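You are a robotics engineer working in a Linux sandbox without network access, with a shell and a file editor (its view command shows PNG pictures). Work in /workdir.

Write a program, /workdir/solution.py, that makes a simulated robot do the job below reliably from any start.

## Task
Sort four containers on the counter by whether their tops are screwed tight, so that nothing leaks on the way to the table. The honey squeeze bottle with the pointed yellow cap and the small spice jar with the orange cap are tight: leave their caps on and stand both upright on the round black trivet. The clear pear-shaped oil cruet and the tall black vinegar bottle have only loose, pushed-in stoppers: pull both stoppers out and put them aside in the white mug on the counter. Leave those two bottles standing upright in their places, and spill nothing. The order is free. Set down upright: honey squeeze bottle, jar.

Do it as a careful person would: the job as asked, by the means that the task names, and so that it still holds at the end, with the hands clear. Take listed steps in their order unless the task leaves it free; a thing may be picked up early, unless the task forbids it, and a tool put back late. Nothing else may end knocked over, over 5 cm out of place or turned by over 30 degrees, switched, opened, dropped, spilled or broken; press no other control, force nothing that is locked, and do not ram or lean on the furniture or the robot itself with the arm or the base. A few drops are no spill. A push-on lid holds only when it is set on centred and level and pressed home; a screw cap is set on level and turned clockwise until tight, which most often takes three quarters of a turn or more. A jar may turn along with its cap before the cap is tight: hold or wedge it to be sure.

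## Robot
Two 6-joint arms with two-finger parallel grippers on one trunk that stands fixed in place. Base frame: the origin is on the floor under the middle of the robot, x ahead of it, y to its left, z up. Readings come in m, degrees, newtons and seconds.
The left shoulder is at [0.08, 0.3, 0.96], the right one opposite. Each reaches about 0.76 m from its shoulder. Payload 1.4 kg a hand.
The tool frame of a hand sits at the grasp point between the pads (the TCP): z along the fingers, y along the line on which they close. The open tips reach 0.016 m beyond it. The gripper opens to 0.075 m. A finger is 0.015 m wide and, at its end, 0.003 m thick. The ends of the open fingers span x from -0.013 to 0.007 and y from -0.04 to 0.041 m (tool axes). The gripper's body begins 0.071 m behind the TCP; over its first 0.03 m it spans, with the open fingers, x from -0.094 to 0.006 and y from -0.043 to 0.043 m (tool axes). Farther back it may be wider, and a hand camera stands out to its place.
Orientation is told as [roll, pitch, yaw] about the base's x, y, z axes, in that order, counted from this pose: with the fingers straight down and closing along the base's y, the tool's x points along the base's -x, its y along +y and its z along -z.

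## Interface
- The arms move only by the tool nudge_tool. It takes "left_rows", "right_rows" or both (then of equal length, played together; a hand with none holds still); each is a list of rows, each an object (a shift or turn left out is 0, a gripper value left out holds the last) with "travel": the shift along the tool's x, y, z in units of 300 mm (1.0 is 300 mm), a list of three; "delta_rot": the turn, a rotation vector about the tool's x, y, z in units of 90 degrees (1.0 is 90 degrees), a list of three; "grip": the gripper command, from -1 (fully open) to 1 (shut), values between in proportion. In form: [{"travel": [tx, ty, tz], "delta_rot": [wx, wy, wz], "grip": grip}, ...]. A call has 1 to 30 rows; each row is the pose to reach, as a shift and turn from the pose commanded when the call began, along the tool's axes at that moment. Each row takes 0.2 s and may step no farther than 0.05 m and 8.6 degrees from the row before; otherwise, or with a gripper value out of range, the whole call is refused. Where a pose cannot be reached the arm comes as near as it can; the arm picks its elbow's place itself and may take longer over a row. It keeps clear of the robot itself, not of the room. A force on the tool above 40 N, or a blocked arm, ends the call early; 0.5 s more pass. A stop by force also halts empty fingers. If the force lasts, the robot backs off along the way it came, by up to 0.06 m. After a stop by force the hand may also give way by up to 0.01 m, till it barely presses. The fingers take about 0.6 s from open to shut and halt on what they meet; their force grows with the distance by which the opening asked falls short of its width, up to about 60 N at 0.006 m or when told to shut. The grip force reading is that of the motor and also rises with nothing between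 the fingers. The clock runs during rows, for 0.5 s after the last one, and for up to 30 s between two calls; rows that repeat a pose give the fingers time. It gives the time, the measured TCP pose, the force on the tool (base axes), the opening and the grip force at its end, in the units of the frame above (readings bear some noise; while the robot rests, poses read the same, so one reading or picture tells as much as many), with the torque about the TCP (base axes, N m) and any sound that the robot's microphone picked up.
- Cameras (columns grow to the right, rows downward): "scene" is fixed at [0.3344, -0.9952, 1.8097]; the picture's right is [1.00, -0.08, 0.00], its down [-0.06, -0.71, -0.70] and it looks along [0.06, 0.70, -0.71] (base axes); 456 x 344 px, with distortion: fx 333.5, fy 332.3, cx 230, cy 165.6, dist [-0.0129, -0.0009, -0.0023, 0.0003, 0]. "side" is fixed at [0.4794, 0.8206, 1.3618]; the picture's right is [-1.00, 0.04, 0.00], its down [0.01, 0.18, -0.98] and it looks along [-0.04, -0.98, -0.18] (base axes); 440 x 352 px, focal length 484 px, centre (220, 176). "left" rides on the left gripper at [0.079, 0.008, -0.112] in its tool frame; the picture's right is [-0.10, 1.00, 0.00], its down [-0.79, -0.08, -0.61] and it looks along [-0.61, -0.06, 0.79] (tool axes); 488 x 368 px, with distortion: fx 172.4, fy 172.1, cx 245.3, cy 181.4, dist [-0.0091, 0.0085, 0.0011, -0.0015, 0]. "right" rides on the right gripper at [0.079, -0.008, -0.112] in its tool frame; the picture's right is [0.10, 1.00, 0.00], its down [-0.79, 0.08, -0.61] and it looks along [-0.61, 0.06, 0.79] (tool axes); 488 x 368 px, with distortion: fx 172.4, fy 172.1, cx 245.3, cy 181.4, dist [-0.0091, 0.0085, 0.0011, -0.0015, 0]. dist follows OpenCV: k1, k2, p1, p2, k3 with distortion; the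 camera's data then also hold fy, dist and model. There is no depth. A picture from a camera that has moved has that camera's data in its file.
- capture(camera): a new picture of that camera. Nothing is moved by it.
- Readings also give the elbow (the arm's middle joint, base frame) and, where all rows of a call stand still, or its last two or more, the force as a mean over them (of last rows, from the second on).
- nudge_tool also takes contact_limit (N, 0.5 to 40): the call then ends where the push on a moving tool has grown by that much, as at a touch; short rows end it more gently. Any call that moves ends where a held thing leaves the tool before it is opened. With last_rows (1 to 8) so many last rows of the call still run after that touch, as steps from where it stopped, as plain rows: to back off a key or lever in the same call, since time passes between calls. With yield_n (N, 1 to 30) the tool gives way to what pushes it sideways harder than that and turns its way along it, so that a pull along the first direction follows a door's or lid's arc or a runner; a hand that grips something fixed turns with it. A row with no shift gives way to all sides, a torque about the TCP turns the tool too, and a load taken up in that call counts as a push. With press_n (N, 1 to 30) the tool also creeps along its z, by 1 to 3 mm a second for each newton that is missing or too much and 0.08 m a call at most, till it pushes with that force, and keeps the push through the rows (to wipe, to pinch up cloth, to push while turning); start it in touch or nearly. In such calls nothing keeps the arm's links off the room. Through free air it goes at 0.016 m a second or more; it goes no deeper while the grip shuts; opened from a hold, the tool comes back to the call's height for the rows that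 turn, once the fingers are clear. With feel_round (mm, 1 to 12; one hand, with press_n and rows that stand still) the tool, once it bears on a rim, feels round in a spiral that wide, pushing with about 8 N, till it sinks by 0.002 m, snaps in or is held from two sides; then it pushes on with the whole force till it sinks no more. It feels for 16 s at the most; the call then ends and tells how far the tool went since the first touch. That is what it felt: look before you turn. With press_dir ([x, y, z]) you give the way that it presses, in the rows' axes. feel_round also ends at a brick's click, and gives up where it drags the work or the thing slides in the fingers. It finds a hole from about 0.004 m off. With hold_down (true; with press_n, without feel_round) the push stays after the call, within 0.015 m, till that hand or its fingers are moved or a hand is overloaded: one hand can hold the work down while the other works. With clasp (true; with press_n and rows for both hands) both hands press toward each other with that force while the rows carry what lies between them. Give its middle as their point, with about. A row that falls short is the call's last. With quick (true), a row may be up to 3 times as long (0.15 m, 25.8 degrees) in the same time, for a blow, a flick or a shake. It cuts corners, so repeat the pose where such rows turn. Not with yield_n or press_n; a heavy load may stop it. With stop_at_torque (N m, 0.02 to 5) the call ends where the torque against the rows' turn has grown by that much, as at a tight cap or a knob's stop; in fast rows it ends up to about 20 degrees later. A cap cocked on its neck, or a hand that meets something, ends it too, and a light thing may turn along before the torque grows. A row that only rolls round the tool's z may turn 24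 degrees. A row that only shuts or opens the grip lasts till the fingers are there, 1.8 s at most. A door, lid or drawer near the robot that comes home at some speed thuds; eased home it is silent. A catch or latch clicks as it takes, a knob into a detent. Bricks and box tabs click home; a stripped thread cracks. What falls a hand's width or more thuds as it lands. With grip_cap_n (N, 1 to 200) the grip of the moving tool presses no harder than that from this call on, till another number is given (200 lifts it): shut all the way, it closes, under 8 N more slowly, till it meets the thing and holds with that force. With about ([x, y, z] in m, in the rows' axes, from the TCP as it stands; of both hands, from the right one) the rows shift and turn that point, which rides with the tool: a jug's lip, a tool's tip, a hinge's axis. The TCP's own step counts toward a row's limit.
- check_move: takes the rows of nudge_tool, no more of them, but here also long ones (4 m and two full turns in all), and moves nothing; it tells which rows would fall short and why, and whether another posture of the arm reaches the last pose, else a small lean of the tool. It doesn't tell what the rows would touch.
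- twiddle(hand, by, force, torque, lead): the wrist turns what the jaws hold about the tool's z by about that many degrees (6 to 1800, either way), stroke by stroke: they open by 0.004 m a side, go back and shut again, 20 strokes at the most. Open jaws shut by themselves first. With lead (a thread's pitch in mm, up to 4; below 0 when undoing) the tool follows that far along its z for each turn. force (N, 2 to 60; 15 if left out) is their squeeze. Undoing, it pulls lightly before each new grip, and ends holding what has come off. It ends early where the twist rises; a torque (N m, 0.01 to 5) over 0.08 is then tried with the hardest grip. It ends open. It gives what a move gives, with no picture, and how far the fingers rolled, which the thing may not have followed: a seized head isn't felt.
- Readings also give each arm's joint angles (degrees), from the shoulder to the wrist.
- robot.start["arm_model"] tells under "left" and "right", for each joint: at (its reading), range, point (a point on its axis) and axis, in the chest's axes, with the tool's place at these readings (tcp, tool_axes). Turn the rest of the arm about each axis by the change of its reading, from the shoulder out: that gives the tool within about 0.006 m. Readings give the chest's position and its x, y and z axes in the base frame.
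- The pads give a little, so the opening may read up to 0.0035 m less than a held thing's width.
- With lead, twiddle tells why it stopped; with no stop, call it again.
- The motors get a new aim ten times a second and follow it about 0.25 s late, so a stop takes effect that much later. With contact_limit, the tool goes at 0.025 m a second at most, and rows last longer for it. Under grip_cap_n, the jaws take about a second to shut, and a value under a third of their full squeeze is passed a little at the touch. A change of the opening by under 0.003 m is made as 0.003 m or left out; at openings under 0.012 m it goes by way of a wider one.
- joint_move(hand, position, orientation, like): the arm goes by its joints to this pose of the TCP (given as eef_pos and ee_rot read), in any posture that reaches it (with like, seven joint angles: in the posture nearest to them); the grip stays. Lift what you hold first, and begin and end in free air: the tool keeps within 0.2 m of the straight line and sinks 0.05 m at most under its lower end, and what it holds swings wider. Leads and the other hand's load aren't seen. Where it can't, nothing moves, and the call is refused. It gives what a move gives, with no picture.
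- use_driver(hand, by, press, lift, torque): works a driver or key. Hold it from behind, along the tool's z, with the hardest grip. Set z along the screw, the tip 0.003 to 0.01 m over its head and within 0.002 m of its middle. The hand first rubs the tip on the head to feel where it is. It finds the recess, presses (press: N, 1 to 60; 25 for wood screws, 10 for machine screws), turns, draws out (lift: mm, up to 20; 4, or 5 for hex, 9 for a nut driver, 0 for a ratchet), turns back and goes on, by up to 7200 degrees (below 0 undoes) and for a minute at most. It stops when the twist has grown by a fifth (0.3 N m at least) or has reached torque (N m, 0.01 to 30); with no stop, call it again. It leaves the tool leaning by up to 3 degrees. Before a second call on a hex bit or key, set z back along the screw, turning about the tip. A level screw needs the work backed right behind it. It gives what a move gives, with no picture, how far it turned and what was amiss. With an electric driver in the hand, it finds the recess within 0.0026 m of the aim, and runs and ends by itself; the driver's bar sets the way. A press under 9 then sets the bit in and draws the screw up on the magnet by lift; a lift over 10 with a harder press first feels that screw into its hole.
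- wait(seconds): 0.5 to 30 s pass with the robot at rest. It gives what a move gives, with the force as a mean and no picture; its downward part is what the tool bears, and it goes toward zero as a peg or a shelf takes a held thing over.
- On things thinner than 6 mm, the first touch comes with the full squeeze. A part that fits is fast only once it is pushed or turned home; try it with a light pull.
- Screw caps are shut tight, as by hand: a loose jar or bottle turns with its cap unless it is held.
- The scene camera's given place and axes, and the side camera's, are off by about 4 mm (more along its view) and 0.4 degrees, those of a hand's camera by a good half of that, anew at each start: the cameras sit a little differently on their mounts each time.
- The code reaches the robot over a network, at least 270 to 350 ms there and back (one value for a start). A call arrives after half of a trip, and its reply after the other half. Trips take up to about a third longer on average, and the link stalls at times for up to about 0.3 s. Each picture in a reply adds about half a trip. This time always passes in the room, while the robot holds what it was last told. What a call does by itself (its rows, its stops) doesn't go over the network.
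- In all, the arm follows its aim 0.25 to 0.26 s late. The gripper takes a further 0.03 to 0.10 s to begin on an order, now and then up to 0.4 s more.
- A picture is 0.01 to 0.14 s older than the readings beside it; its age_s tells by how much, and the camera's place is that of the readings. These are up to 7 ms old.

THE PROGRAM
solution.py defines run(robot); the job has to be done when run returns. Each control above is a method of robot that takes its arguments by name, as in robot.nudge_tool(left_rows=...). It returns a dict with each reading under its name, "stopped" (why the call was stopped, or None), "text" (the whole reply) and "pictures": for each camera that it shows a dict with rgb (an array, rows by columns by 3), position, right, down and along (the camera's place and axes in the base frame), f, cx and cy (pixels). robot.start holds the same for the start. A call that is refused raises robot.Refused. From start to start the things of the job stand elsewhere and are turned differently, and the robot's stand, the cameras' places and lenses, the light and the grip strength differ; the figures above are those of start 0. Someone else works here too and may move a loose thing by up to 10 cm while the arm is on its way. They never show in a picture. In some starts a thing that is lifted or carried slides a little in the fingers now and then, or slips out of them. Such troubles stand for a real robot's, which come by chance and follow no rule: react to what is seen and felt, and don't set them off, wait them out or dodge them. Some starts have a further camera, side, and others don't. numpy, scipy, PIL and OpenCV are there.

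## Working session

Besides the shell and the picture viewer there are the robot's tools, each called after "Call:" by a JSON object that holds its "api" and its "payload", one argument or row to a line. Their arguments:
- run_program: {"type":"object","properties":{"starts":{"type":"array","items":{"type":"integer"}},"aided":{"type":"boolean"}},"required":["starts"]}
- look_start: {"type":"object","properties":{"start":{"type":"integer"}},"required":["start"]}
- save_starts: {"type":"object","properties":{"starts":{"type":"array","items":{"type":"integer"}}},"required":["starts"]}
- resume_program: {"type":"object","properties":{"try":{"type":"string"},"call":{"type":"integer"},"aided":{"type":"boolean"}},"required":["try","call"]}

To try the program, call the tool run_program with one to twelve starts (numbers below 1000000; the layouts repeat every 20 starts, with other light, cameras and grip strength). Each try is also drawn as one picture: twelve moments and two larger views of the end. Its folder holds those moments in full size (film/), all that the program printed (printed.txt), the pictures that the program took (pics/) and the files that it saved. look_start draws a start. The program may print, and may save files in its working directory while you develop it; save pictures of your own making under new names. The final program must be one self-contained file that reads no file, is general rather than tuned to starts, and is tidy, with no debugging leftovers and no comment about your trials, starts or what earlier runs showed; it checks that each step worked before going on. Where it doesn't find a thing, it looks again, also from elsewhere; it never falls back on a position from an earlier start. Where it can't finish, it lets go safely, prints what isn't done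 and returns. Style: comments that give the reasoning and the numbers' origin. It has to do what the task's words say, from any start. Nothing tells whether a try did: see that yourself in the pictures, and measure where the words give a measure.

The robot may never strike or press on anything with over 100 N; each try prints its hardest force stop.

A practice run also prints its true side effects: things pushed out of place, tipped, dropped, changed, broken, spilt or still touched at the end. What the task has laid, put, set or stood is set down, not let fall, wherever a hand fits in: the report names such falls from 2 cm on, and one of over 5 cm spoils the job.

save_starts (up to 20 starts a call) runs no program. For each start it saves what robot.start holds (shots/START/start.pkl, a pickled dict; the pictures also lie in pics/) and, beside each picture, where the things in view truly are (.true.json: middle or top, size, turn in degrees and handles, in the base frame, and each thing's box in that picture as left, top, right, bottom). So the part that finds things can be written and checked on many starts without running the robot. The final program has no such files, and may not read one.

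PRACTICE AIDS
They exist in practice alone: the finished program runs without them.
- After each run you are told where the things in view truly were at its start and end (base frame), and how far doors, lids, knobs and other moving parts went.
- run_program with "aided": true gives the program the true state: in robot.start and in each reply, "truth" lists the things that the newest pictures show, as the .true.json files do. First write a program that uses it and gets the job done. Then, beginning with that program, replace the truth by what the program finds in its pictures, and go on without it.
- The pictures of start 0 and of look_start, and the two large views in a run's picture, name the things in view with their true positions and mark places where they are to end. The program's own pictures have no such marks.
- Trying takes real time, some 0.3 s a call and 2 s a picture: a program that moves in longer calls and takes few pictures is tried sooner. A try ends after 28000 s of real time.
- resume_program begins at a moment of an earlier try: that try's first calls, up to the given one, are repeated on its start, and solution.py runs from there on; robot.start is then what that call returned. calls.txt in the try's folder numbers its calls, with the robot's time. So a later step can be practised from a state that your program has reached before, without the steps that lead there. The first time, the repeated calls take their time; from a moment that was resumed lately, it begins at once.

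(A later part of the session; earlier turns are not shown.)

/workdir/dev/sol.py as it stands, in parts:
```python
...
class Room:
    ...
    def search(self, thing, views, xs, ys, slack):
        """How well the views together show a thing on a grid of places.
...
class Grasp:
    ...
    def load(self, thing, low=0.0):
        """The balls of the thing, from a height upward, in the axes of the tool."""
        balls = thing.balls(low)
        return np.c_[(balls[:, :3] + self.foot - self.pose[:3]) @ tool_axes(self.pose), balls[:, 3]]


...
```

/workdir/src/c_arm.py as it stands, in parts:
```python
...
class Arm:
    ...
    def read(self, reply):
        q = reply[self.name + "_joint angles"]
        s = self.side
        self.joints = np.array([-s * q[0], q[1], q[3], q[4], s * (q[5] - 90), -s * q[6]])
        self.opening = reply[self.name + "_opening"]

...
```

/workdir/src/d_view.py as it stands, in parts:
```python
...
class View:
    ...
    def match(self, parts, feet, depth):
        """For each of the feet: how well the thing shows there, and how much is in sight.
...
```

Call:
{"api": "run_program", "payload": {
  "starts": [13,15,17,19,20,21,22,23],
  "aided": true
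}}

```text
start 13: the program ran to its end; ended at 523 s after 268 calls; force stops 0; side effects: none; picture: runs/017_start13/film.png
truly, at the start (base frame, m): honey bottle middle [0.613, 0.087, 0.997], turned -9.0 degrees; trivet top [0.566, -0.245, 0.948], turned 23.0 degrees; turmeric jar middle [0.649, 0.22, 0.98], turned 69.0 degrees; olive oil cruet middle [0.5, 0.369, 1.047], turned -89.0 degrees; olive oil cruet stopper middle [0.5, 0.369, 1.184], turned -89.0 degrees; white mug middle [0.504, 0.225, 0.981], turned -25.0 degrees; balsamic vinegar bottle middle [0.667, 0.298, 1.062], turned -179.0 degrees; balsamic vinegar bottle stopper middle [0.667, 0.298, 1.21], turned -179.0 degrees; trivet middle [0.566, -0.245, 0.939], turned 23.0 degrees; right top drawer middle [0.668, 0.314, 0.806], slid to 0.0 (shut 0.0, open 0.38); turmeric jar cap middle [0.649, 0.22, 1.024], turned 69.0 degrees; far right drawer middle [0.668, -0.153, 0.806], slid to 0.0 (shut 0.0, open 0.38); honey bottle cap middle [0.613, 0.087, 1.075], turned -9.0 degrees
truly, at the end (base frame, m): honey bottle middle [0.596, -0.239, 1.015], turned -37.0 degrees; trivet top [0.566, -0.245, 0.948], turned 23.0 degrees; turmeric jar middle [0.528, -0.249, 0.998], turned -3.0 degrees; olive oil cruet middle [0.5, 0.368, 1.047], turned -90.0 degrees; white mug middle [0.504, 0.225, 0.981], turned -25.0 degrees; balsamic vinegar bottle middle [0.666, 0.298, 1.063], turned -180.0 degrees; turmeric jar cap middle [0.528, -0.249, 1.042], turned -3.0 degrees; honey bottle cap middle [0.596, -0.239, 1.093], turned -37.0 degrees; trivet middle [0.566, -0.245, 0.939], turned 23.0 degrees
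truly, parts that move: right top drawer slides from 0 (shut) to 380 (open) mm: 0 at the start, 0 to 0 on the way, 0 at the end; far right drawer slides from 0 (shut) to 380 (open) mm: 0 at the start, 0 to 0 on the way, 0 at the end; left browning dial turns from -125 (shut) to 125 (open) degrees: 25 at the start, 25 to 25 on the way, 25 at the end; right browning dial turns from -125 (shut) to 125 (open) degrees: 25 at the start, 25 to 25 on the way, 25 at the end; left toaster lever slides from 0 (shut) to 56 (open) mm: -0 at the start, -0 to -0 on the way, -0 at the end; right toaster lever slides from 0 (shut) to 56 (open) mm: -0 at the start, -0 to -0 on the way, -0 at the end; right toaster cancel button slides from 0 (shut) to 2 (open) mm: -0 at the start, -0 to -0 on the way, -0 at the end; microwave door button turns from 0 (shut) to 12 (open) degrees: -0 at the start, -0 to -0 on the way, -0 at the end
Done.

start 15: the program ran to its end; ended at 331 s after 182 calls; force stops 0; side effects: none; picture: runs/017_start15/film.png
truly, at the start (base frame, m): honey bottle middle [0.602, -0.14, 0.997], turned 31.0 degrees; trivet top [0.586, -0.403, 0.948], turned -74.0 degrees; turmeric jar middle [0.69, -0.12, 0.98], turned -164.0 degrees; olive oil cruet middle [0.62, 0.138, 1.047], turned 110.0 degrees; olive oil cruet stopper middle [0.62, 0.138, 1.184], turned 110.0 degrees; white mug middle [0.51, -0.015, 0.981], turned 134.0 degrees; balsamic vinegar bottle middle [0.641, 0.023, 1.062], turned 84.0 degrees; balsamic vinegar bottle stopper middle [0.641, 0.023, 1.21], turned 84.0 degrees; trivet middle [0.586, -0.403, 0.939], turned -74.0 degrees; rear right burner knob middle [0.408, 0.574, 0.774], turned to 0.0 degrees (shut 0.0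, open 180.0); far right drawer middle [0.668, -0.354, 0.806], slid to 0.0 (shut 0.0, open 0.38); honey bottle cap middle [0.602, -0.14, 1.075], turned 31.0 degrees; front right burner knob middle [0.408, 0.661, 0.774], turned to 0.0 degrees (shut 0.0, open 180.0); right top drawer middle [0.668, 0.114, 0.806], slid to 0.0 (shut 0.0, open 0.38); turmeric jar cap middle [0.69, -0.12, 1.024], turned -164.0 degrees
truly, at the end (base frame, m): honey bottle middle [0.618, -0.405, 1.015], turned 4.0 degrees; trivet top [0.586, -0.403, 0.948], turned -74.0 degrees; turmeric jar middle [0.549, -0.392, 0.998], turned -175.0 degrees; olive oil cruet middle [0.62, 0.138, 1.047], turned 110.0 degrees; olive oil cruet stopper middle [0.513, -0.018, 0.98], turned -120.0 degrees; white mug middle [0.51, -0.015, 0.981], turned 134.0 degrees; balsamic vinegar bottle middle [0.64, 0.022, 1.063], turned 84.0 degrees; turmeric jar cap middle [0.549, -0.392, 1.042], turned -175.0 degrees; honey bottle cap middle [0.618, -0.405, 1.093], turned 4.0 degrees; trivet middle [0.586, -0.403, 0.939], turned -74.0 degrees
truly, parts that move: rear right burner knob turns from 0 (shut) to 180 (open) degrees: 0 at the start, 0 to 0 on the way, 0 at the end; far right drawer slides from 0 (shut) to 380 (open) mm: 0 at the start, 0 to 0 on the way, 0 at the end; front right burner knob turns from 0 (shut) to 180 (open) degrees: 0 at the start, 0 to 0 on the way, 0 at the end; right top drawer slides from 0 (shut) to 380 (open) mm: 0 at the start, 0 to 0 on the way, 0 at the end; left browning dial turns from -125 (shut) to 125 (open) degrees: 25 at the start, 25 to 25 on the way, 25 at the end; right browning dial turns from -125 (shut) to 125 (open) degrees: 25 at the start, 25 to 25 on the way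, 25 at the end; left toaster lever slides from 0 (shut) to 56 (open) mm: -0 at the start, -0 to -0 on the way, -0 at the end; right toaster lever slides from 0 (shut) to 56 (open) mm: -0 at the start, -0 to -0 on the way, -0 at the end
Done.

start 17: the program ran to its end; ended at 529 s after 289 calls; force stops 0; side effects: none; picture: runs/017_start17/film.png
truly, at the start (base frame, m): honey bottle middle [0.738, -0.075, 0.997], turned -155.0 degrees; trivet top [0.664, -0.3, 0.948], turned 96.0 degrees; turmeric jar middle [0.757, 0.02, 0.98], turned 70.0 degrees; olive oil cruet middle [0.636, 0.28, 1.047], turned 145.0 degrees; olive oil cruet stopper middle [0.636, 0.28, 1.184], turned 145.0 degrees; white mug middle [0.605, -0.119, 0.981], turned -19.0 degrees; balsamic vinegar bottle middle [0.583, 0.16, 1.062], turned 121.0 degrees; balsamic vinegar bottle stopper middle [0.583, 0.16, 1.21], turned 121.0 degrees; trivet middle [0.664, -0.3, 0.939], turned 96.0 degrees; far right drawer middle [0.718, -0.303, 0.806], slid to 0.0 (shut 0.0, open 0.38); rear right burner knob middle [0.458, 0.624, 0.774], turned to 0.0 degrees (shut 0.0, open 180.0); right top drawer middle [0.718, 0.164, 0.806], slid to 0.0 (shut 0.0, open 0.38); glass butter dish middle [0.835, -0.31, 0.936], turned -96.0 degrees; butter middle [0.835, -0.307, 0.95], turned -96.0 degrees; butter dish cover middle [0.835, -0.31, 0.961], turned -96.0 degrees
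truly, at the end (base frame, m): honey bottle middle [0.695, -0.298, 1.015], turned -144.0 degrees; trivet top [0.664, -0.3, 0.948], turned 96.0 degrees; turmeric jar middle [0.625, -0.297, 0.998], turned 51.0 degrees; olive oil cruet middle [0.634, 0.28, 1.047], turned 145.0 degrees; white mug middle [0.605, -0.119, 0.981], turned -19.0 degrees; balsamic vinegar bottle middle [0.582, 0.16, 1.063], turned 121.0 degrees; turmeric jar cap middle [0.625, -0.297, 1.042], turned 51.0 degrees; honey bottle cap middle [0.695, -0.298, 1.093], turned -143.0 degrees; trivet middle [0.664, -0.3, 0.939], turned 96.0 degrees
truly, parts that move: far right drawer slides from 0 (shut) to 380 (open) mm: 0 at the start, 0 to 0 on the way, 0 at the end; rear right burner knob turns from 0 (shut) to 180 (open) degrees: 0 at the start, 0 to 0 on the way, 0 at the end; right top drawer slides from 0 (shut) to 380 (open) mm: 0 at the start, 0 to 0 on the way, 0 at the end; left browning dial turns from -125 (shut) to 125 (open) degrees: 25 at the start, 25 to 25 on the way, 25 at the end; right browning dial turns from -125 (shut) to 125 (open) degrees: 25 at the start, 25 to 25 on the way, 25 at the end; left toaster lever slides from 0 (shut) to 56 (open) mm: -0 at the start, -0 to -0 on the way, -0 at the end; right toaster lever slides from 0 (shut) to 56 (open) mm: -0 at the start, -0 to -0 on the way, -0 at the end; left toaster cancel button slides from 0 (shut) to 2 (open) mm: -0 at the start, -0 to -0 on the way, -0 at the end
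Done.

start 19: the program ran to its end; ended at 311 s after 177 calls; force stops 0; side effects: none; picture: runs/017_start19/film.png
truly, at the start (base frame, m): honey bottle middle [0.65, -0.271, 0.997], turned 164.0 degrees; trivet top [0.557, -0.515, 0.948], turned -89.0 degrees; turmeric jar middle [0.575, -0.177, 0.98], turned -133.0 degrees; olive oil cruet middle [0.625, 0.2, 1.047], turned -136.0 degrees; olive oil cruet stopper middle [0.625, 0.2, 1.184], turned -136.0 degrees; white mug middle [0.453, -0.144, 0.981], turned 91.0 degrees; balsamic vinegar bottle middle [0.603, -0.025, 1.062], turned -44.0 degrees; balsamic vinegar bottle stopper middle [0.603, -0.025, 1.21], turned -44.0 degrees; rear right burner knob middle [0.358, 0.474, 0.774], turned to 0.0 degrees (shut 0.0, open 180.0); turmeric jar cap middle [0.575, -0.177, 1.024], turned -133.0 degrees; front right burner knob middle [0.358, 0.561, 0.774], turned to 0.0 degrees (shut 0.0, open 180.0); trivet middle [0.557, -0.515, 0.939], turned -89.0 degrees; far right drawer middle [0.618, -0.453, 0.806], slid to 0.0 (shut 0.0, open 0.38); honey bottle cap middle [0.65, -0.271, 1.075], turned 164.0 degrees; right top drawer middle [0.618, 0.014, 0.806], slid to 0.0 (shut 0.0, open 0.38)
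truly, at the end (base frame, m): honey bottle middle [0.585, -0.522, 1.015], turned 130.0 degrees; trivet top [0.557, -0.515, 0.948], turned -89.0 degrees; turmeric jar middle [0.519, -0.5, 0.998], turned 145.0 degrees; olive oil cruet middle [0.625, 0.2, 1.047], turned -137.0 degrees; white mug middle [0.453, -0.144, 0.981], turned 91.0 degrees; balsamic vinegar bottle middle [0.602, -0.025, 1.062], turned -44.0 degrees; turmeric jar cap middle [0.519, -0.5, 1.042], turned 145.0 degrees; honey bottle cap middle [0.585, -0.522, 1.093], turned 130.0 degrees; trivet middle [0.557, -0.515, 0.939], turned -89.0 degrees; microwave door button middle [0.667, -0.241, 1.389], turned to -0.0 degrees (shut 0.0, open 12.0)
truly, parts that move: rear right burner knob turns from 0 (shut) to 180 (open) degrees: 0 at the start, 0 to 0 on the way, 0 at the end; front right burner knob turns from 0 (shut) to 180 (open) degrees: 0 at the start, 0 to 0 on the way, 0 at the end; far right drawer slides from 0 (shut) to 380 (open) mm: 0 at the start, 0 to 0 on the way, 0 at the end; right top drawer slides from 0 (shut) to 380 (open) mm: 0 at the start, 0 to 0 on the way, 0 at the end; microwave door button turns from 0 (shut) to 12 (open) degrees: -0 at the start, -0 to -0 on the way, -0 at the end; left browning dial turns from -125 (shut) to 125 (open) degrees: 25 at the start, 25 to 25 on the way, 25 at the end; right browning dial turns from -125 (shut) to 125 (open) degrees: 25 at the start, 25 to 25 on the way, 25 at the end; left toaster lever slides from 0 (shut) to 56 (open) mm: -0 at the start, -0 to -0 on the way, -0 at the end
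Done.

start 20: the program ran to its end; ended at 311 s after 174 calls; force stops 0; side effects: none; picture: runs/017_start20/film.png
truly, at the start (base frame, m): honey bottle middle [0.563, -0.388, 0.997], turned 94.0 degrees; trivet top [0.483, -0.575, 0.948], turned -148.0 degrees; turmeric jar middle [0.539, -0.254, 0.98], turned 28.0 degrees; olive oil cruet middle [0.571, 0.113, 1.047], turned -157.0 degrees; olive oil cruet stopper middle [0.571, 0.113, 1.184], turned -157.0 degrees; white mug middle [0.402, -0.361, 0.981], turned 15.0 degrees; balsamic vinegar bottle middle [0.557, -0.175, 1.062], turned -144.0 degrees; balsamic vinegar bottle stopper middle [0.557, -0.175, 1.21], turned -144.0 degrees; trivet middle [0.483, -0.575, 0.939], turned -148.0 degrees; rear right burner knob middle [0.308, 0.424, 0.774], turned to 0.0 degrees (shut 0.0, open 180.0); front right burner knob middle [0.308, 0.511, 0.774], turned to 0.0 degrees (shut 0.0, open 180.0); honey bottle cap middle [0.563, -0.388, 1.075], turned 94.0 degrees; turmeric jar cap middle [0.539, -0.254, 1.024], turned 28.0 degrees; right burner grate middle [0.65, 0.401, 0.917], turned -90.0 degrees; far right drawer middle [0.568, -0.503, 0.806], slid to 0.0 (shut 0.0, open 0.38); rear middle burner knob middle [0.308, 0.663, 0.774], turned to 0.0 degrees (shut 0.0, open 180.0)
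truly, at the end (base frame, m): honey bottle middle [0.512, -0.592, 1.015], turned 27.0 degrees; trivet top [0.483, -0.575, 0.948], turned -148.0 degrees; turmeric jar middle [0.453, -0.554, 0.998], turned -70.0 degrees; olive oil cruet middle [0.571, 0.113, 1.047], turned -156.0 degrees; olive oil cruet stopper middle [0.421, -0.36, 1.0], turned 113.0 degrees; white mug middle [0.402, -0.361, 0.981], turned 15.0 degrees; balsamic vinegar bottle middle [0.556, -0.175, 1.063], turned -144.0 degrees; turmeric jar cap middle [0.453, -0.554, 1.042], turned -70.0 degrees; honey bottle cap middle [0.512, -0.592, 1.093], turned 27.0 degrees; microwave door button middle [0.617, -0.291, 1.389], turned to -0.0 degrees (shut 0.0, open 12.0); trivet middle [0.483, -0.575, 0.939], turned -148.0 degrees; microwave start button middle [0.609, -0.319, 1.437], slid to -0.0 (shut 0.0, open 0.002); microwave stop button middle [0.609, -0.279, 1.437], slid to -0.0 (shut 0.0, open 0.002); right burner grate middle [0.65, 0.401, 0.917], turned -90.0 degrees; microwave time dial middle [0.602, -0.299, 1.499], turned to 0.0 degrees (shut 0.0, open 330.0)
truly, parts that move: rear right burner knob turns from 0 (shut) to 180 (open) degrees: 0 at the start, 0 to 0 on the way, 0 at the end; front right burner knob turns from 0 (shut) to 180 (open) degrees: 0 at the start, 0 to 0 on the way, 0 at the end; far right drawer slides from 0 (shut) to 380 (open) mm: 0 at the start, 0 to 0 on the way, 0 at the end; rear middle burner knob turns from 0 (shut) to 180 (open) degrees: 0 at the start, 0 to 0 on the way, 0 at the end; microwave door button turns from 0 (shut) to 12 (open) degrees: -0 at the start, -0 to -0 on the way, -0 at the end; right top drawer slides from 0 (shut) to 380 (open) mm: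 0 at the start, 0 to 0 on the way, 0 at the end; left browning dial turns from -125 (shut) to 125 (open) degrees: 25 at the start, 25 to 25 on the way, 25 at the end; right browning dial turns from -125 (shut) to 125 (open) degrees: 25 at the start, 25 to 25 on the way, 25 at the end
Done.

start 21: the program ran to its end; ended at 375 s after 198 calls; force stops 0; side effects: none; picture: runs/017_start21/film.png
truly, at the start (base frame, m): honey bottle middle [0.665, -0.062, 0.997], turned -48.0 degrees; trivet top [0.57, -0.233, 0.948], turned 111.0 degrees; turmeric jar middle [0.694, 0.075, 0.98], turned 172.0 degrees; olive oil cruet middle [0.508, 0.402, 1.047], turned 126.0 degrees; olive oil cruet stopper middle [0.508, 0.402, 1.184], turned 126.0 degrees; white mug middle [0.505, 0.067, 0.981], turned 152.0 degrees; balsamic vinegar bottle middle [0.569, 0.212, 1.062], turned -41.0 degrees; balsamic vinegar bottle stopper middle [0.569, 0.212, 1.21], turned -41.0 degrees; trivet middle [0.57, -0.233, 0.939], turned 111.0 degrees; right top drawer middle [0.668, 0.314, 0.806], slid to 0.0 (shut 0.0, open 0.38); far right drawer middle [0.668, -0.153, 0.806], slid to 0.0 (shut 0.0, open 0.38)
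truly, at the end (base frame, m): honey bottle middle [0.602, -0.225, 1.015], turned -64.0 degrees; trivet top [0.57, -0.233, 0.948], turned 111.0 degrees; turmeric jar middle [0.527, -0.241, 0.998], turned 142.0 degrees; olive oil cruet middle [0.504, 0.403, 1.047], turned 125.0 degrees; white mug middle [0.505, 0.067, 0.981], turned 152.0 degrees; balsamic vinegar bottle middle [0.569, 0.212, 1.062], turned -41.0 degrees; turmeric jar cap middle [0.527, -0.241, 1.042], turned 142.0 degrees; honey bottle cap middle [0.602, -0.225, 1.093], turned -64.0 degrees; trivet middle [0.57, -0.233, 0.939], turned 111.0 degrees
truly, parts that move: right top drawer slides from 0 (shut) to 380 (open) mm: 0 at the start, 0 to 0 on the way, 0 at the end; far right drawer slides from 0 (shut) to 380 (open) mm: 0 at the start, 0 to 0 on the way, 0 at the end; right browning dial turns from -125 (shut) to 125 (open) degrees: 25 at the start, 25 to 25 on the way, 25 at the end; left browning dial turns from -125 (shut) to 125 (open) degrees: 25 at the start, 25 to 25 on the way, 25 at the end; right toaster lever slides from 0 (shut) to 56 (open) mm: -0 at the start, -0 to -0 on the way, -0 at the end; left toaster lever slides from 0 (shut) to 56 (open) mm: -0 at the start, -0 to -0 on the way, -0 at the end; right toaster cancel button slides from 0 (shut) to 2 (open) mm: -0 at the start, -0 to -0 on the way, -0 at the end; left toaster cancel button slides from 0 (shut) to 2 (open) mm: -0 at the start, -0 to -0 on the way, -0 at the end
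Done.

start 22: the program ran to its end; ended at 406 s after 224 calls; force stops 0; side effects: none; picture: runs/017_start22/film.png
truly, at the start (base frame, m): honey bottle middle [0.709, 0.114, 0.997], turned -63.0 degrees; trivet top [0.617, -0.051, 0.948], turned -97.0 degrees; turmeric jar middle [0.694, 0.193, 0.98], turned 9.0 degrees; olive oil cruet middle [0.605, 0.422, 1.047], turned -13.0 degrees; olive oil cruet stopper middle [0.605, 0.422, 1.184], turned -13.0 degrees; white mug middle [0.532, 0.138, 0.981], turned -139.0 degrees; balsamic vinegar bottle middle [0.663, 0.265, 1.062], turned -164.0 degrees; balsamic vinegar bottle stopper middle [0.663, 0.265, 1.21], turned -164.0 degrees; right top drawer middle [0.668, 0.414, 0.806], slid to 0.0 (shut 0.0, open 0.38); trivet middle [0.617, -0.051, 0.939], turned -97.0 degrees; turmeric jar cap middle [0.694, 0.193, 1.024], turned 9.0 degrees; far right drawer middle [0.668, -0.053, 0.806], slid to 0.0 (shut 0.0, open 0.38); kitchen scale middle [0.63, -0.6, 0.939], turned -90.0 degrees
truly, at the end (base frame, m): honey bottle middle [0.648, -0.034, 1.015], turned -113.0 degrees; trivet top [0.617, -0.051, 0.948], turned -97.0 degrees; turmeric jar middle [0.584, -0.067, 0.998], turned -24.0 degrees; olive oil cruet middle [0.601, 0.425, 1.047], turned -13.0 degrees; white mug middle [0.532, 0.138, 0.981], turned -139.0 degrees; balsamic vinegar bottle middle [0.662, 0.265, 1.062], turned -164.0 degrees; turmeric jar cap middle [0.584, -0.067, 1.042], turned -24.0 degrees
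truly, parts that move: right top drawer slides from 0 (shut) to 380 (open) mm: 0 at the start, 0 to 0 on the way, 0 at the end; far right drawer slides from 0 (shut) to 380 (open) mm: 0 at the start, 0 to 0 on the way, 0 at the end; right browning dial turns from -125 (shut) to 125 (open) degrees: 25 at the start, 25 to 25 on the way, 25 at the end; left browning dial turns from -125 (shut) to 125 (open) degrees: 25 at the start, 25 to 25 on the way, 25 at the end; right toaster lever slides from 0 (shut) to 56 (open) mm: -0 at the start, -0 to -0 on the way, -0 at the end; left toaster lever slides from 0 (shut) to 56 (open) mm: -0 at the start, -0 to -0 on the way, -0 at the end; left toaster cancel button slides from 0 (shut) to 2 (open) mm: -0 at the start, -0 to -0 on the way, -0 at the end; microwave door button turns from 0 (shut) to 12 (open) degrees: -0 at the start, -0 to -0 on the way, -0 at the end
Done.

start 23: the program ran to its end; ended at 361 s after 192 calls; force stops 0; side effects: spice tipped; trivet was pushed out of place; picture: runs/017_start23/film.png
truly, at the start (base frame, m): honey bottle middle [0.576, -0.267, 0.997], turned -127.0 degrees; trivet top [0.476, -0.467, 0.948], turned 95.0 degrees; turmeric jar middle [0.572, -0.153, 0.98], turned -160.0 degrees; olive oil cruet middle [0.567, 0.273, 1.047], turned -106.0 degrees; olive oil cruet stopper middle [0.567, 0.273, 1.184], turned -106.0 degrees; white mug middle [0.417, -0.203, 0.981], turned -111.0 degrees; balsamic vinegar bottle middle [0.52, 0.049, 1.062], turned -95.0 degrees; balsamic vinegar bottle stopper middle [0.52, 0.049, 1.21], turned -95.0 degrees; trivet middle [0.476, -0.467, 0.939], turned 95.0 degrees; rear right burner knob middle [0.308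, 0.574, 0.774], turned to 0.0 degrees (shut 0.0, open 180.0); honey bottle cap middle [0.576, -0.267, 1.075], turned -127.0 degrees; right top drawer middle [0.568, 0.114, 0.806], slid to 0.0 (shut 0.0, open 0.38); far right drawer middle [0.568, -0.354, 0.806], slid to 0.0 (shut 0.0, open 0.38); right burner grate middle [0.65, 0.551, 0.917], turned -90.0 degrees; front right burner knob middle [0.308, 0.661, 0.774], turned to 0.0 degrees (shut 0.0, open 180.0); turmeric jar cap middle [0.572, -0.153, 1.024], turned -160.0 degrees
truly, at the end (base frame, m): honey bottle middle [0.524, -0.527, 1.015], turned -142.0 degrees; trivet top [0.491, -0.525, 0.948], turned 113.0 degrees; turmeric jar middle [0.488, -0.595, 0.969], turned -81.0 degrees; olive oil cruet middle [0.565, 0.274, 1.047], turned -108.0 degrees; white mug middle [0.417, -0.203, 0.981], turned -111.0 degrees; balsamic vinegar bottle middle [0.52, 0.049, 1.062], turned -95.0 degrees; honey bottle cap middle [0.524, -0.527, 1.093], turned -142.0 degrees; trivet middle [0.491, -0.525, 0.939], turned 113.0 degrees; microwave door button middle [0.617, -0.141, 1.389], turned to -0.0 degrees (shut 0.0, open 12.0); microwave start button middle [0.609, -0.169, 1.437], slid to -0.0 (shut 0.0, open 0.002); turmeric jar cap middle [0.532, -0.588, 0.969], turned -81.0 degrees; microwave stop button middle [0.609, -0.129, 1.437], slid to -0.0 (shut 0.0, open 0.002)
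truly, parts that move: rear right burner knob turns from 0 (shut) to 180 (open) degrees: 0 at the start, 0 to 0 on the way, 0 at the end; right top drawer slides from 0 (shut) to 380 (open) mm: 0 at the start, 0 to 0 on the way, 0 at the end; far right drawer slides from 0 (shut) to 380 (open) mm: 0 at the start, 0 to 0 on the way, 0 at the end; front right burner knob turns from 0 (shut) to 180 (open) degrees: 0 at the start, 0 to 0 on the way, 0 at the end; left browning dial turns from -125 (shut) to 125 (open) degrees: 25 at the start, 25 to 25 on the way, 25 at the end; right browning dial turns from -125 (shut) to 125 (open) degrees: 25 at the start, 25 to 25 on the way, 25 at the end; microwave door button turns from 0 (shut) to 12 (open) degrees: -0 at the start, -0 to -0 on the way, -0 at the end; microwave stop button slides from 0 (shut) to 2 (open) mm: -0 at the start, -0 to -0 on the way, -0 at the end
Trouble with the spice jar: the trivet stands elsewhere now.
While freeing the right hand: the honey bottle stands elsewhere now.
Done.
```

```bash
cd /workdir; grep -A45 "deliver spice" runs/017_start23/trace.txt | cut -c1-170; cat > /tmp/a.py <<'E'
import pickle,sys,numpy as np
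L=pickle.load(open('runs/017_start23/log.pkl','rb'))
for i,(k,kw,r) in enumerate(L):
    if i>158 and k!='start':
        T=[(t['name'][:5],t['centre'],t.get('tilt')) for t in r.get('truth') or [] if t['name'] in('turmeric jar','trivet') and 'centre' in t]
        print(i,k[:3],kw.get('camera',''),r['right_eef_pos'],r['right_contact_force'],r['right_opening'],r['right_grip_force'],T if kw.get('camera')=='right' else '')
E
python /tmp/a.py | head -24
```

```text
[155] deliver spice jar
[155] take spice jar r h58 y-22 p46 m23
   grip[156] r 0.075 None -> 0.075
   move[157] r 1 [ 0.506 -0.131  1.028] [-22.  46.] miss [-2.5 -0.4  0.4 -0.1  0.1] w0.00 o75.0
   look[160]  mug [1,-6,0] jar [2,-5,0] hon [0,-6,0] vin [2,-4,0] cru [4,-2,0]
   locate spice jar [-0.1  0.3 -0.2]
   move[162] r 2 [ 0.58  -0.16   0.988] [-22.  46.] miss [-0.2 -1.   1.4 -0.  -0.3] w0.00 o75.0
   settle[162] [-0.2 -1.   1.4 -0.  -0.3]
   look[165]  mug [2,-6,0] jar [3,-5,0] hon [1,-5,0] vin [3,-4,0] cru [5,-1,0]
   locate spice jar [-0.6 -1.  -0.3]
   settle[165] [ 0.9  1.   1.7  0.  -0.3]
   grip[166] r 0 25 -> 0.0405
[166] carry right r h58 y-22 p46 m20
   move[167] r 1 [ 0.579 -0.162  1.029] [-22.  46.] miss [-0.7 -0.5  0.1  0.  -0. ] w1.00 o37.5
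   move[168] r 1 [ 0.494 -0.258  1.029] [-26.  46.] miss [ 0.5  0.4 -5.2 -0.4  0.5] w1.00 o37.5
   move[169] r 1 [ 0.446 -0.459  1.029] [-22.  46.] miss [-4.4 12.3 -7.3  3.2  2.2] w1.00 o37.2
   look[172] ['trivet'] mug [1,-6,0] jar [6,-8,32] TILT4 hon [-18,43,0] vin [2,-4,0] tri [3,-6,0] cru [5,-2,0]
PRINT Trouble with the spice jar: the trivet stands elsewhere now.
[172] recover
[172] free_hand left
[172] free_hand right
[172] carry right r h58 y29 p46 m12
   move[173] r 1 [ 0.441 -0.447  1.029] [-19.  46.] miss [-1.8  2.9 -4.9  0.6  1.4] w1.00 o37.2
   move[174] r 1 [ 0.439 -0.524  1.029] [ 8. 46.] miss [-12.    4.6  -4.3   1.    2.5] w1.00 o37.0
   move[175] r 1 [ 0.474 -0.564  1.029] [19. 46.] miss [-1.7 -2.1  0.8 -0.7  0.2] w1.00 o37.0
   move[176] r 1 [ 0.501 -0.563  1.029] [29. 46.] miss [-2.9  0.1  0.8 -0.2  0.3] w1.00 o37.0
   look[179] ['honey bottle'] mug [1,-6,0] jar [26,9,32] TILT33 hon [2,-8,0] vin [3,-4,0] tri [6,-3,0] cru [5,-1,0]
PRINT While freeing the right hand: the honey bottle stands elsewhere now.
[179] free_hand left
[179] free_hand right
[179] stand_down right
   move[180] r 1 [ 0.499 -0.562  1.03 ] [28. 46.] miss [-2.5 -0.3 -1.4 -0.1  0.5] w-1.00 o37.0
[181] let_go right
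   grip[182] r 0.063 None -> 0.063
   look[185] ['spice jar'] mug [1,-6,0] jar [37,4,9] TILT43 hon [3,-7,0] vin [3,-4,0] tri [2,-6,0] cru [4,-2,0]
   move[188] r 3 [ 0.29 -0.3   1.18] [ 0. 48.] miss [ 0.4 -0.2 -1.2 -0.2  0.4] w0.00 o63.0
[188] free_hand left
[188] free_hand right
   look[192]  mug [1,-6,0] jar [23,23,6] TILT90 hon [2,-7,0] vin [2,-4,0] tri [1,-5,0] cru [4,-2,0]
PRINT Done.
calls 193 real 719 cpu 48Traceback (most recent call last):
  File "/tmp/a.py", line 6, in <module>
    print(i,k[:3],kw.get('camera',''),r['right_eef_pos'],r['right_contact_force'],r['right_opening'],r['right_grip_force'],T if kw.get('camera')=='right' else '')
                                      ~^^^^^^^^^^^^^^^^^
KeyError: 'right_eef_pos'
```

View /workdir/runs/017_start23/film.png

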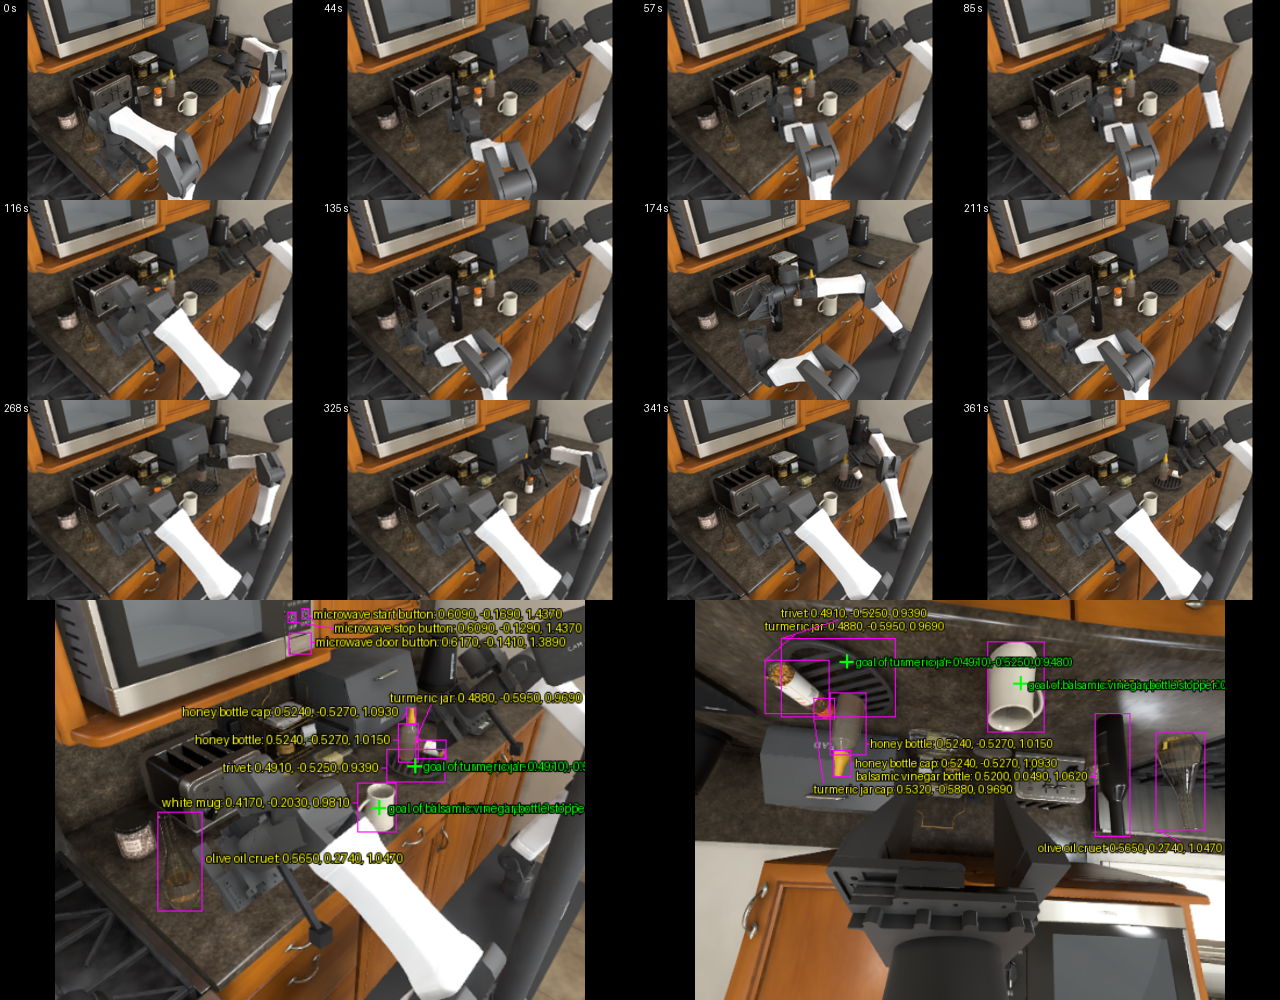

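```bash
cd /workdir; cat > dev/sl.py <<'E'
import sys,glob,re
for f in sorted(sum([glob.glob(f'runs/{a}_start*/trace.txt') for a in sys.argv[1:]],[])):
    L=open(f).read().split('\n'); row=[]
    for i,l in enumerate(L):
        m=re.match(r'\[\d+\] take (\w+) \w+ . h(\d+)',l)
        if m: name=m.group(1)[:3].replace('oil','cru').replace('spi','jar'); h=m.group(2)
        if re.match(r'\[\d+\] carry',l):
            os_=[]
            for m in L[i+1:i+16]:
                if 'move' in m: os_.append(float(m.split(' o')[-1]))
                if 'left the tool' in m: row.append(name+' OUT'); break
                if 'look' in m:
                    v=re.search(name+r' \[(\S*)\]( TILT(\d+))?',m)
                    row.append(f"{name}{h}:{v.group(1).split(',')[2] if v else '?'}"+(f"t{v.group(3)}" if v and v.group(3) else '')+(f"/o{os_[0]-os_[-1]:.1f}" if os_[0]-os_[-1]>0.25 else '')); break
    print(f[5:16],*row)
E
python dev/sl.py 012 013 015 016 017; sed -n 78,100p runs/016_start12/calls.txt | tr '\n' ';'
```

```text
012_start0/ hon70:-20t3 jar58:4t2
012_start4/ hon70:-4t1 jar97:-1t1
013_start1/ cru115:3t1/o0.3 cru115:6t1 hon70:8t1 jar97:6t1
013_start2/ vin140:-3 vin140:7t2 cru115:3t1 cru115:7t1 hon126:13t1 jar90:3t1
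013_start3/ cru115:5 cru115:6t1 hon70:5 jar58:1
013_start5/ cru115:0t1 cru115:2 hon86:9t1 jar58:-2
013_start6/ hon70:-2t1 jar97:10t2
013_start7/
013_start8/ cru OUT
013_start9/ vin140:7 vin140:0 cru115:2 cru115:2 hon126:-2t1 jar97:6t1
015_start7/ hon86:2 jar97:2t1
015_start8/ cru115:3t3 cru115:3t3 hon126:-2t1 jar58:0t1
016_start10 hon86:3t2 jar97:1t2
016_start11 cru115:1 cru115:1t1 hon126:5t1 jar97:2t1 jar58:1
016_start14 cru115:4t1 cru115:4t1 hon86:2t1 jar97:-4t3
016_start15
016_start16 cru115:12t3/o4.2 cru115:2t2 hon OUT jar58:2/o0.4 hon126:3t1
016_start19 cru115:6 cru115:3
016_start9/ vin140:1t1 vin140:2 cru115:4t1 cru115:2t1 hon126:4t1 jar97:2t1
017_start13 vin140:2t1 vin140:1 cru115:6t2 cru115:3t1 hon70:2 jar58:3t1 jar58:-3t2
017_start15 hon70:1 jar58:3t3
017_start17 cru115:1t1 cru115:2t1 hon126:4t1 hon126:1t1 jar97:1t2 jar90:-1t1
017_start19 hon86:-3 jar58:2t1
017_start20 hon70:4t1 jar58:3
017_start21 cru115:14t1/o4.5 cru115:1 hon70:10t1 jar97:1t2
017_start22 vin140:0t1 vin140:2 cru115:4 cru115:2 hon126:0t1 jar90:2t1
017_start23 cru115:2t1 cru115:6/o2.4 hon70:1 jar58:32t4/o0.3 jar58:32t33
78 151.2 s capture;79 151.7 s capture;80 152.3 s capture;81 154.7 s nudge_tool;82 156.0 s nudge_tool;83 157.2 s nudge_tool;84 158.5 s nudge_tool;85 161.0 s nudge_tool;86 163.1 s nudge_tool;87 164.7 s nudge_tool;88 166.4 s nudge_tool;89 168.3 s nudge_tool;90 168.6 s capture;91 169.2 s capture;92 169.8 s capture;93 176.0 s nudge_tool;94 176.4 s capture;95 177.0 s capture;96 177.6 s capture;97 178.2 s capture;98 182.1 s nudge_tool;99 187.4 s nudge_tool;100 187.8 s capture;
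```

```bash
cd /workdir; for r in 016_start16 017_start21 017_start23; do echo $r; grep -A5 "carry . *[a-z]* . h115\|carry [a-z]* . h115" runs/$r/trace.txt | grep -v "look\|stand_down" | cut -c1-130; done; grep -B3 -A6 "left the tool" runs/013_start8/trace.txt | cut -c1-150; grep -A5 "carry" runs/013_start9/trace.txt | tail -8| cut -c1-150; sed -n 100,138p runs/016_start12/calls.txt | tr '\n' ';'
```

```text
016_start16
[75] carry left l h115 y-35 p0 m24
   move[76] l 1 [0.598 0.318 1.062] [2. 0.] miss [ 0.7 -0.1 -4.2 -0.2  0.4] w4.40 o43.5
   move[77] l 1 [0.514 0.197 1.062] [-35.   0.] miss [-0.  -1.3 -0.5 -0.2  0. ] w4.40 o39.3
   move[81] l 1 [0.514 0.197 1.045] [-35.   0.] miss [ 0.1 -0.4  8.2  0.1 -1.2] w4.40 o39.3
--
[109] carry left l h115 y2 p0 m25
   move[110] l 1 [0.515 0.196 1.069] [-35.   0.] miss [ 0.5  0.1 -1.4  0.1  0.2] w4.40 o39.1
   move[111] l 1 [0.598 0.318 1.069] [2. 0.] miss [-1.4 -0.7  1.7 -0.2 -0.3] w4.40 o39.0
   move[115] l 1 [0.598 0.318 1.053] [2. 0.] miss [-0.2 -1.7  3.7 -0.1 -0.4] w4.40 o39.0
017_start21
[74] carry left l h115 y-23 p0 m24
   move[75] l 1 [0.516 0.408 1.061] [13.  0.] miss [ 0.2 -0.2 -3.4  0.1  0.2] w4.40 o42.6
   move[76] l 1 [0.494 0.234 1.061] [5. 0.] miss [-0.6 -0.  -0.6  0.2  0. ] w4.40 o38.1
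   move[77] l 1 [0.413 0.117 1.061] [1. 0.] miss [-0.3 -0.5 -2.5 -0.   0.4] w4.40 o38.1
   move[78] l 1 [0.41  0.047 1.061] [3. 0.] miss [-0.6  0.7 -1.6 -0.2  0.2] w4.40 o38.1
   move[79] l 1 [ 0.449 -0.004  1.061] [-6.  0.] miss [-0.8  0.1  0.7  0.   0. ] w4.40 o38.1
--
[104] carry left l h115 y13 p0 m25
   move[105] l 1 [ 0.512 -0.055  1.072] [-23.   0.] miss [ 1.2 -1.3 -5.4 -0.1  0.4] w4.40 o37.8
   move[106] l 1 [0.409 0.042 1.075] [-16.   0.] miss [ 0.4 -0.5 -1.8 -0.1  0. ] w4.40 o37.8
   move[107] l 1 [0.404 0.086 1.072] [-14.   0.] miss [ 0.5 -1.3 -1.  -0.2  0.1] w4.40 o37.8
   move[108] l 1 [0.499 0.249 1.072] [-6.  0.] miss [-0.9  0.1  0.2 -0.4 -0.1] w4.40 o37.8
   move[109] l 1 [0.516 0.408 1.072] [13.  0.] miss [-1.1 -0.3 -1.4 -0.2  0. ] w4.40 o37.8
017_start23
[71] carry left l h115 y-33 p0 m24
   move[72] l 1 [0.576 0.271 1.062] [-3.  0.] miss [ 0.9  0.5 -7.  -0.1  0.9] w4.40 o44.0
   move[73] l 1 [0.576 0.271 1.062] [-3.  0.] miss [ 0.5  0.7  1.3  0.4 -0.4] w4.82 o44.0
   move[74] l 1 [0.468 0.222 1.062] [-33.   0.] miss [-0.7 -0.3  1.4 -0.2 -0.3] w4.82 o44.0
   move[78] l 1 [0.468 0.222 1.045] [-33.   0.] miss [ 0.  -0.   2.1 -0.2 -0.3] w4.82 o44.0
--
[104] carry left l h115 y-3 p0 m25
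   move[105] l 1 [0.468 0.221 1.063] [-33.   0.] miss [-0.6 -0.1 -0.8 -0.1  0.1] w4.40 o43.7
   move[106] l 1 [0.576 0.271 1.063] [-3.  0.] miss [-2.2 -0.  -1.8 -0.3  0.3] w4.40 o41.3
   move[110] l 1 [0.576 0.271 1.047] [-3.  0.] miss [-1.2  1.1  3.9  0.1 -0.3] w4.40 o41.3
   move[81] l 1 [0.659 0.233 1.06 ] [-7.  0.] miss [ 1.2 -0.5 -7.4  0.1  0.7] w3.45 o41.7
   move[82] l 1 [0.659 0.233 1.06 ] [-7.  0.] miss [ 1.3  1.3 -7.8  0.2  0.8] w3.85 o41.7
   move[83] l 1 [0.659 0.233 1.06 ] [-7.  0.] miss [ 0.9 -1.6 -6.  -0.3  0.5] w4.28 o41.7
  !! 84 ['stopped in row 1 (left hand): the held thing left the tool; the commanded pose is now the measured one']
PRINT Not done: stopped in row 1 (left hand): the held thing left the tool; the commanded pose is now the measured one
calls 85 real 200 cpu 25
   look[168]  mug [0,0,0] jar [1,-1,0] hon [-1,-1,-2] TILT1 vin [0,2,0] tri [-4,2,0] cru [1,2,1]
--
[200] carry spice jar l h97 y19 p5 m2 l h97 y-12 p5 m12
   move[201] l 1 [0.724 0.09  1.058] [19.  5.] miss [-1.1  1.1  1.2  0.  -0. ] w1.00 o37.5
   move[202] l 1 [0.704 0.047 1.058] [18.  5.] miss [-0.1  1.8  2.2  0.3  0.1] w1.00 o37.5
   move[203] l 1 [ 0.494 -0.166  1.058] [-3.  5.] miss [  2.9  16.  -10.7   3.3   1.4] w1.00 o37.5
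   move[204] l 1 [ 0.503 -0.22   1.058] [-12.   5.] miss [0.6 1.5 1.2 0.2 0.2] w1.00 o37.5
   look[207] ['honey bottle', 'trivet'] mug [-1,1,0] jar [-1,-1,6] TILT1 hon [-1,1,0] vin [-1,3,0] tri [-2,-4,0] cru [0,3,1]
100 187.8 s capture;101 188.3 s capture;102 188.9 s capture;103 191.7 s nudge_tool;104 194.8 s nudge_tool;105 196.0 s nudge_tool;106 197.3 s nudge_tool;107 198.6 s nudge_tool;108 198.9 s capture;109 199.5 s capture;110 200.1 s capture;111 206.3 s nudge_tool;112 208.6 s nudge_tool;113 215.4 s nudge_tool;114 215.8 s capture;115 216.3 s capture;116 216.9 s capture;117 219.8 s nudge_tool;118 221.3 s nudge_tool;119 223.0 s nudge_tool;120 225.5 s nudge_tool;121 228.8 s nudge_tool;122 229.1 s capture;123 229.7 s capture;124 230.2 s capture;125 235.8 s nudge_tool;126 236.2 s capture;127 236.8 s capture;128 237.3 s capture;129 238.0 s capture;130 241.5 s nudge_tool;131 245.7 s nudge_tool;132 246.1 s capture;133 246.7 s capture;134 247.3 s capture;135 249.9 s nudge_tool;136 253.2 s nudge_tool;137 254.4 s nudge_tool;138 254.8 s capture;
```

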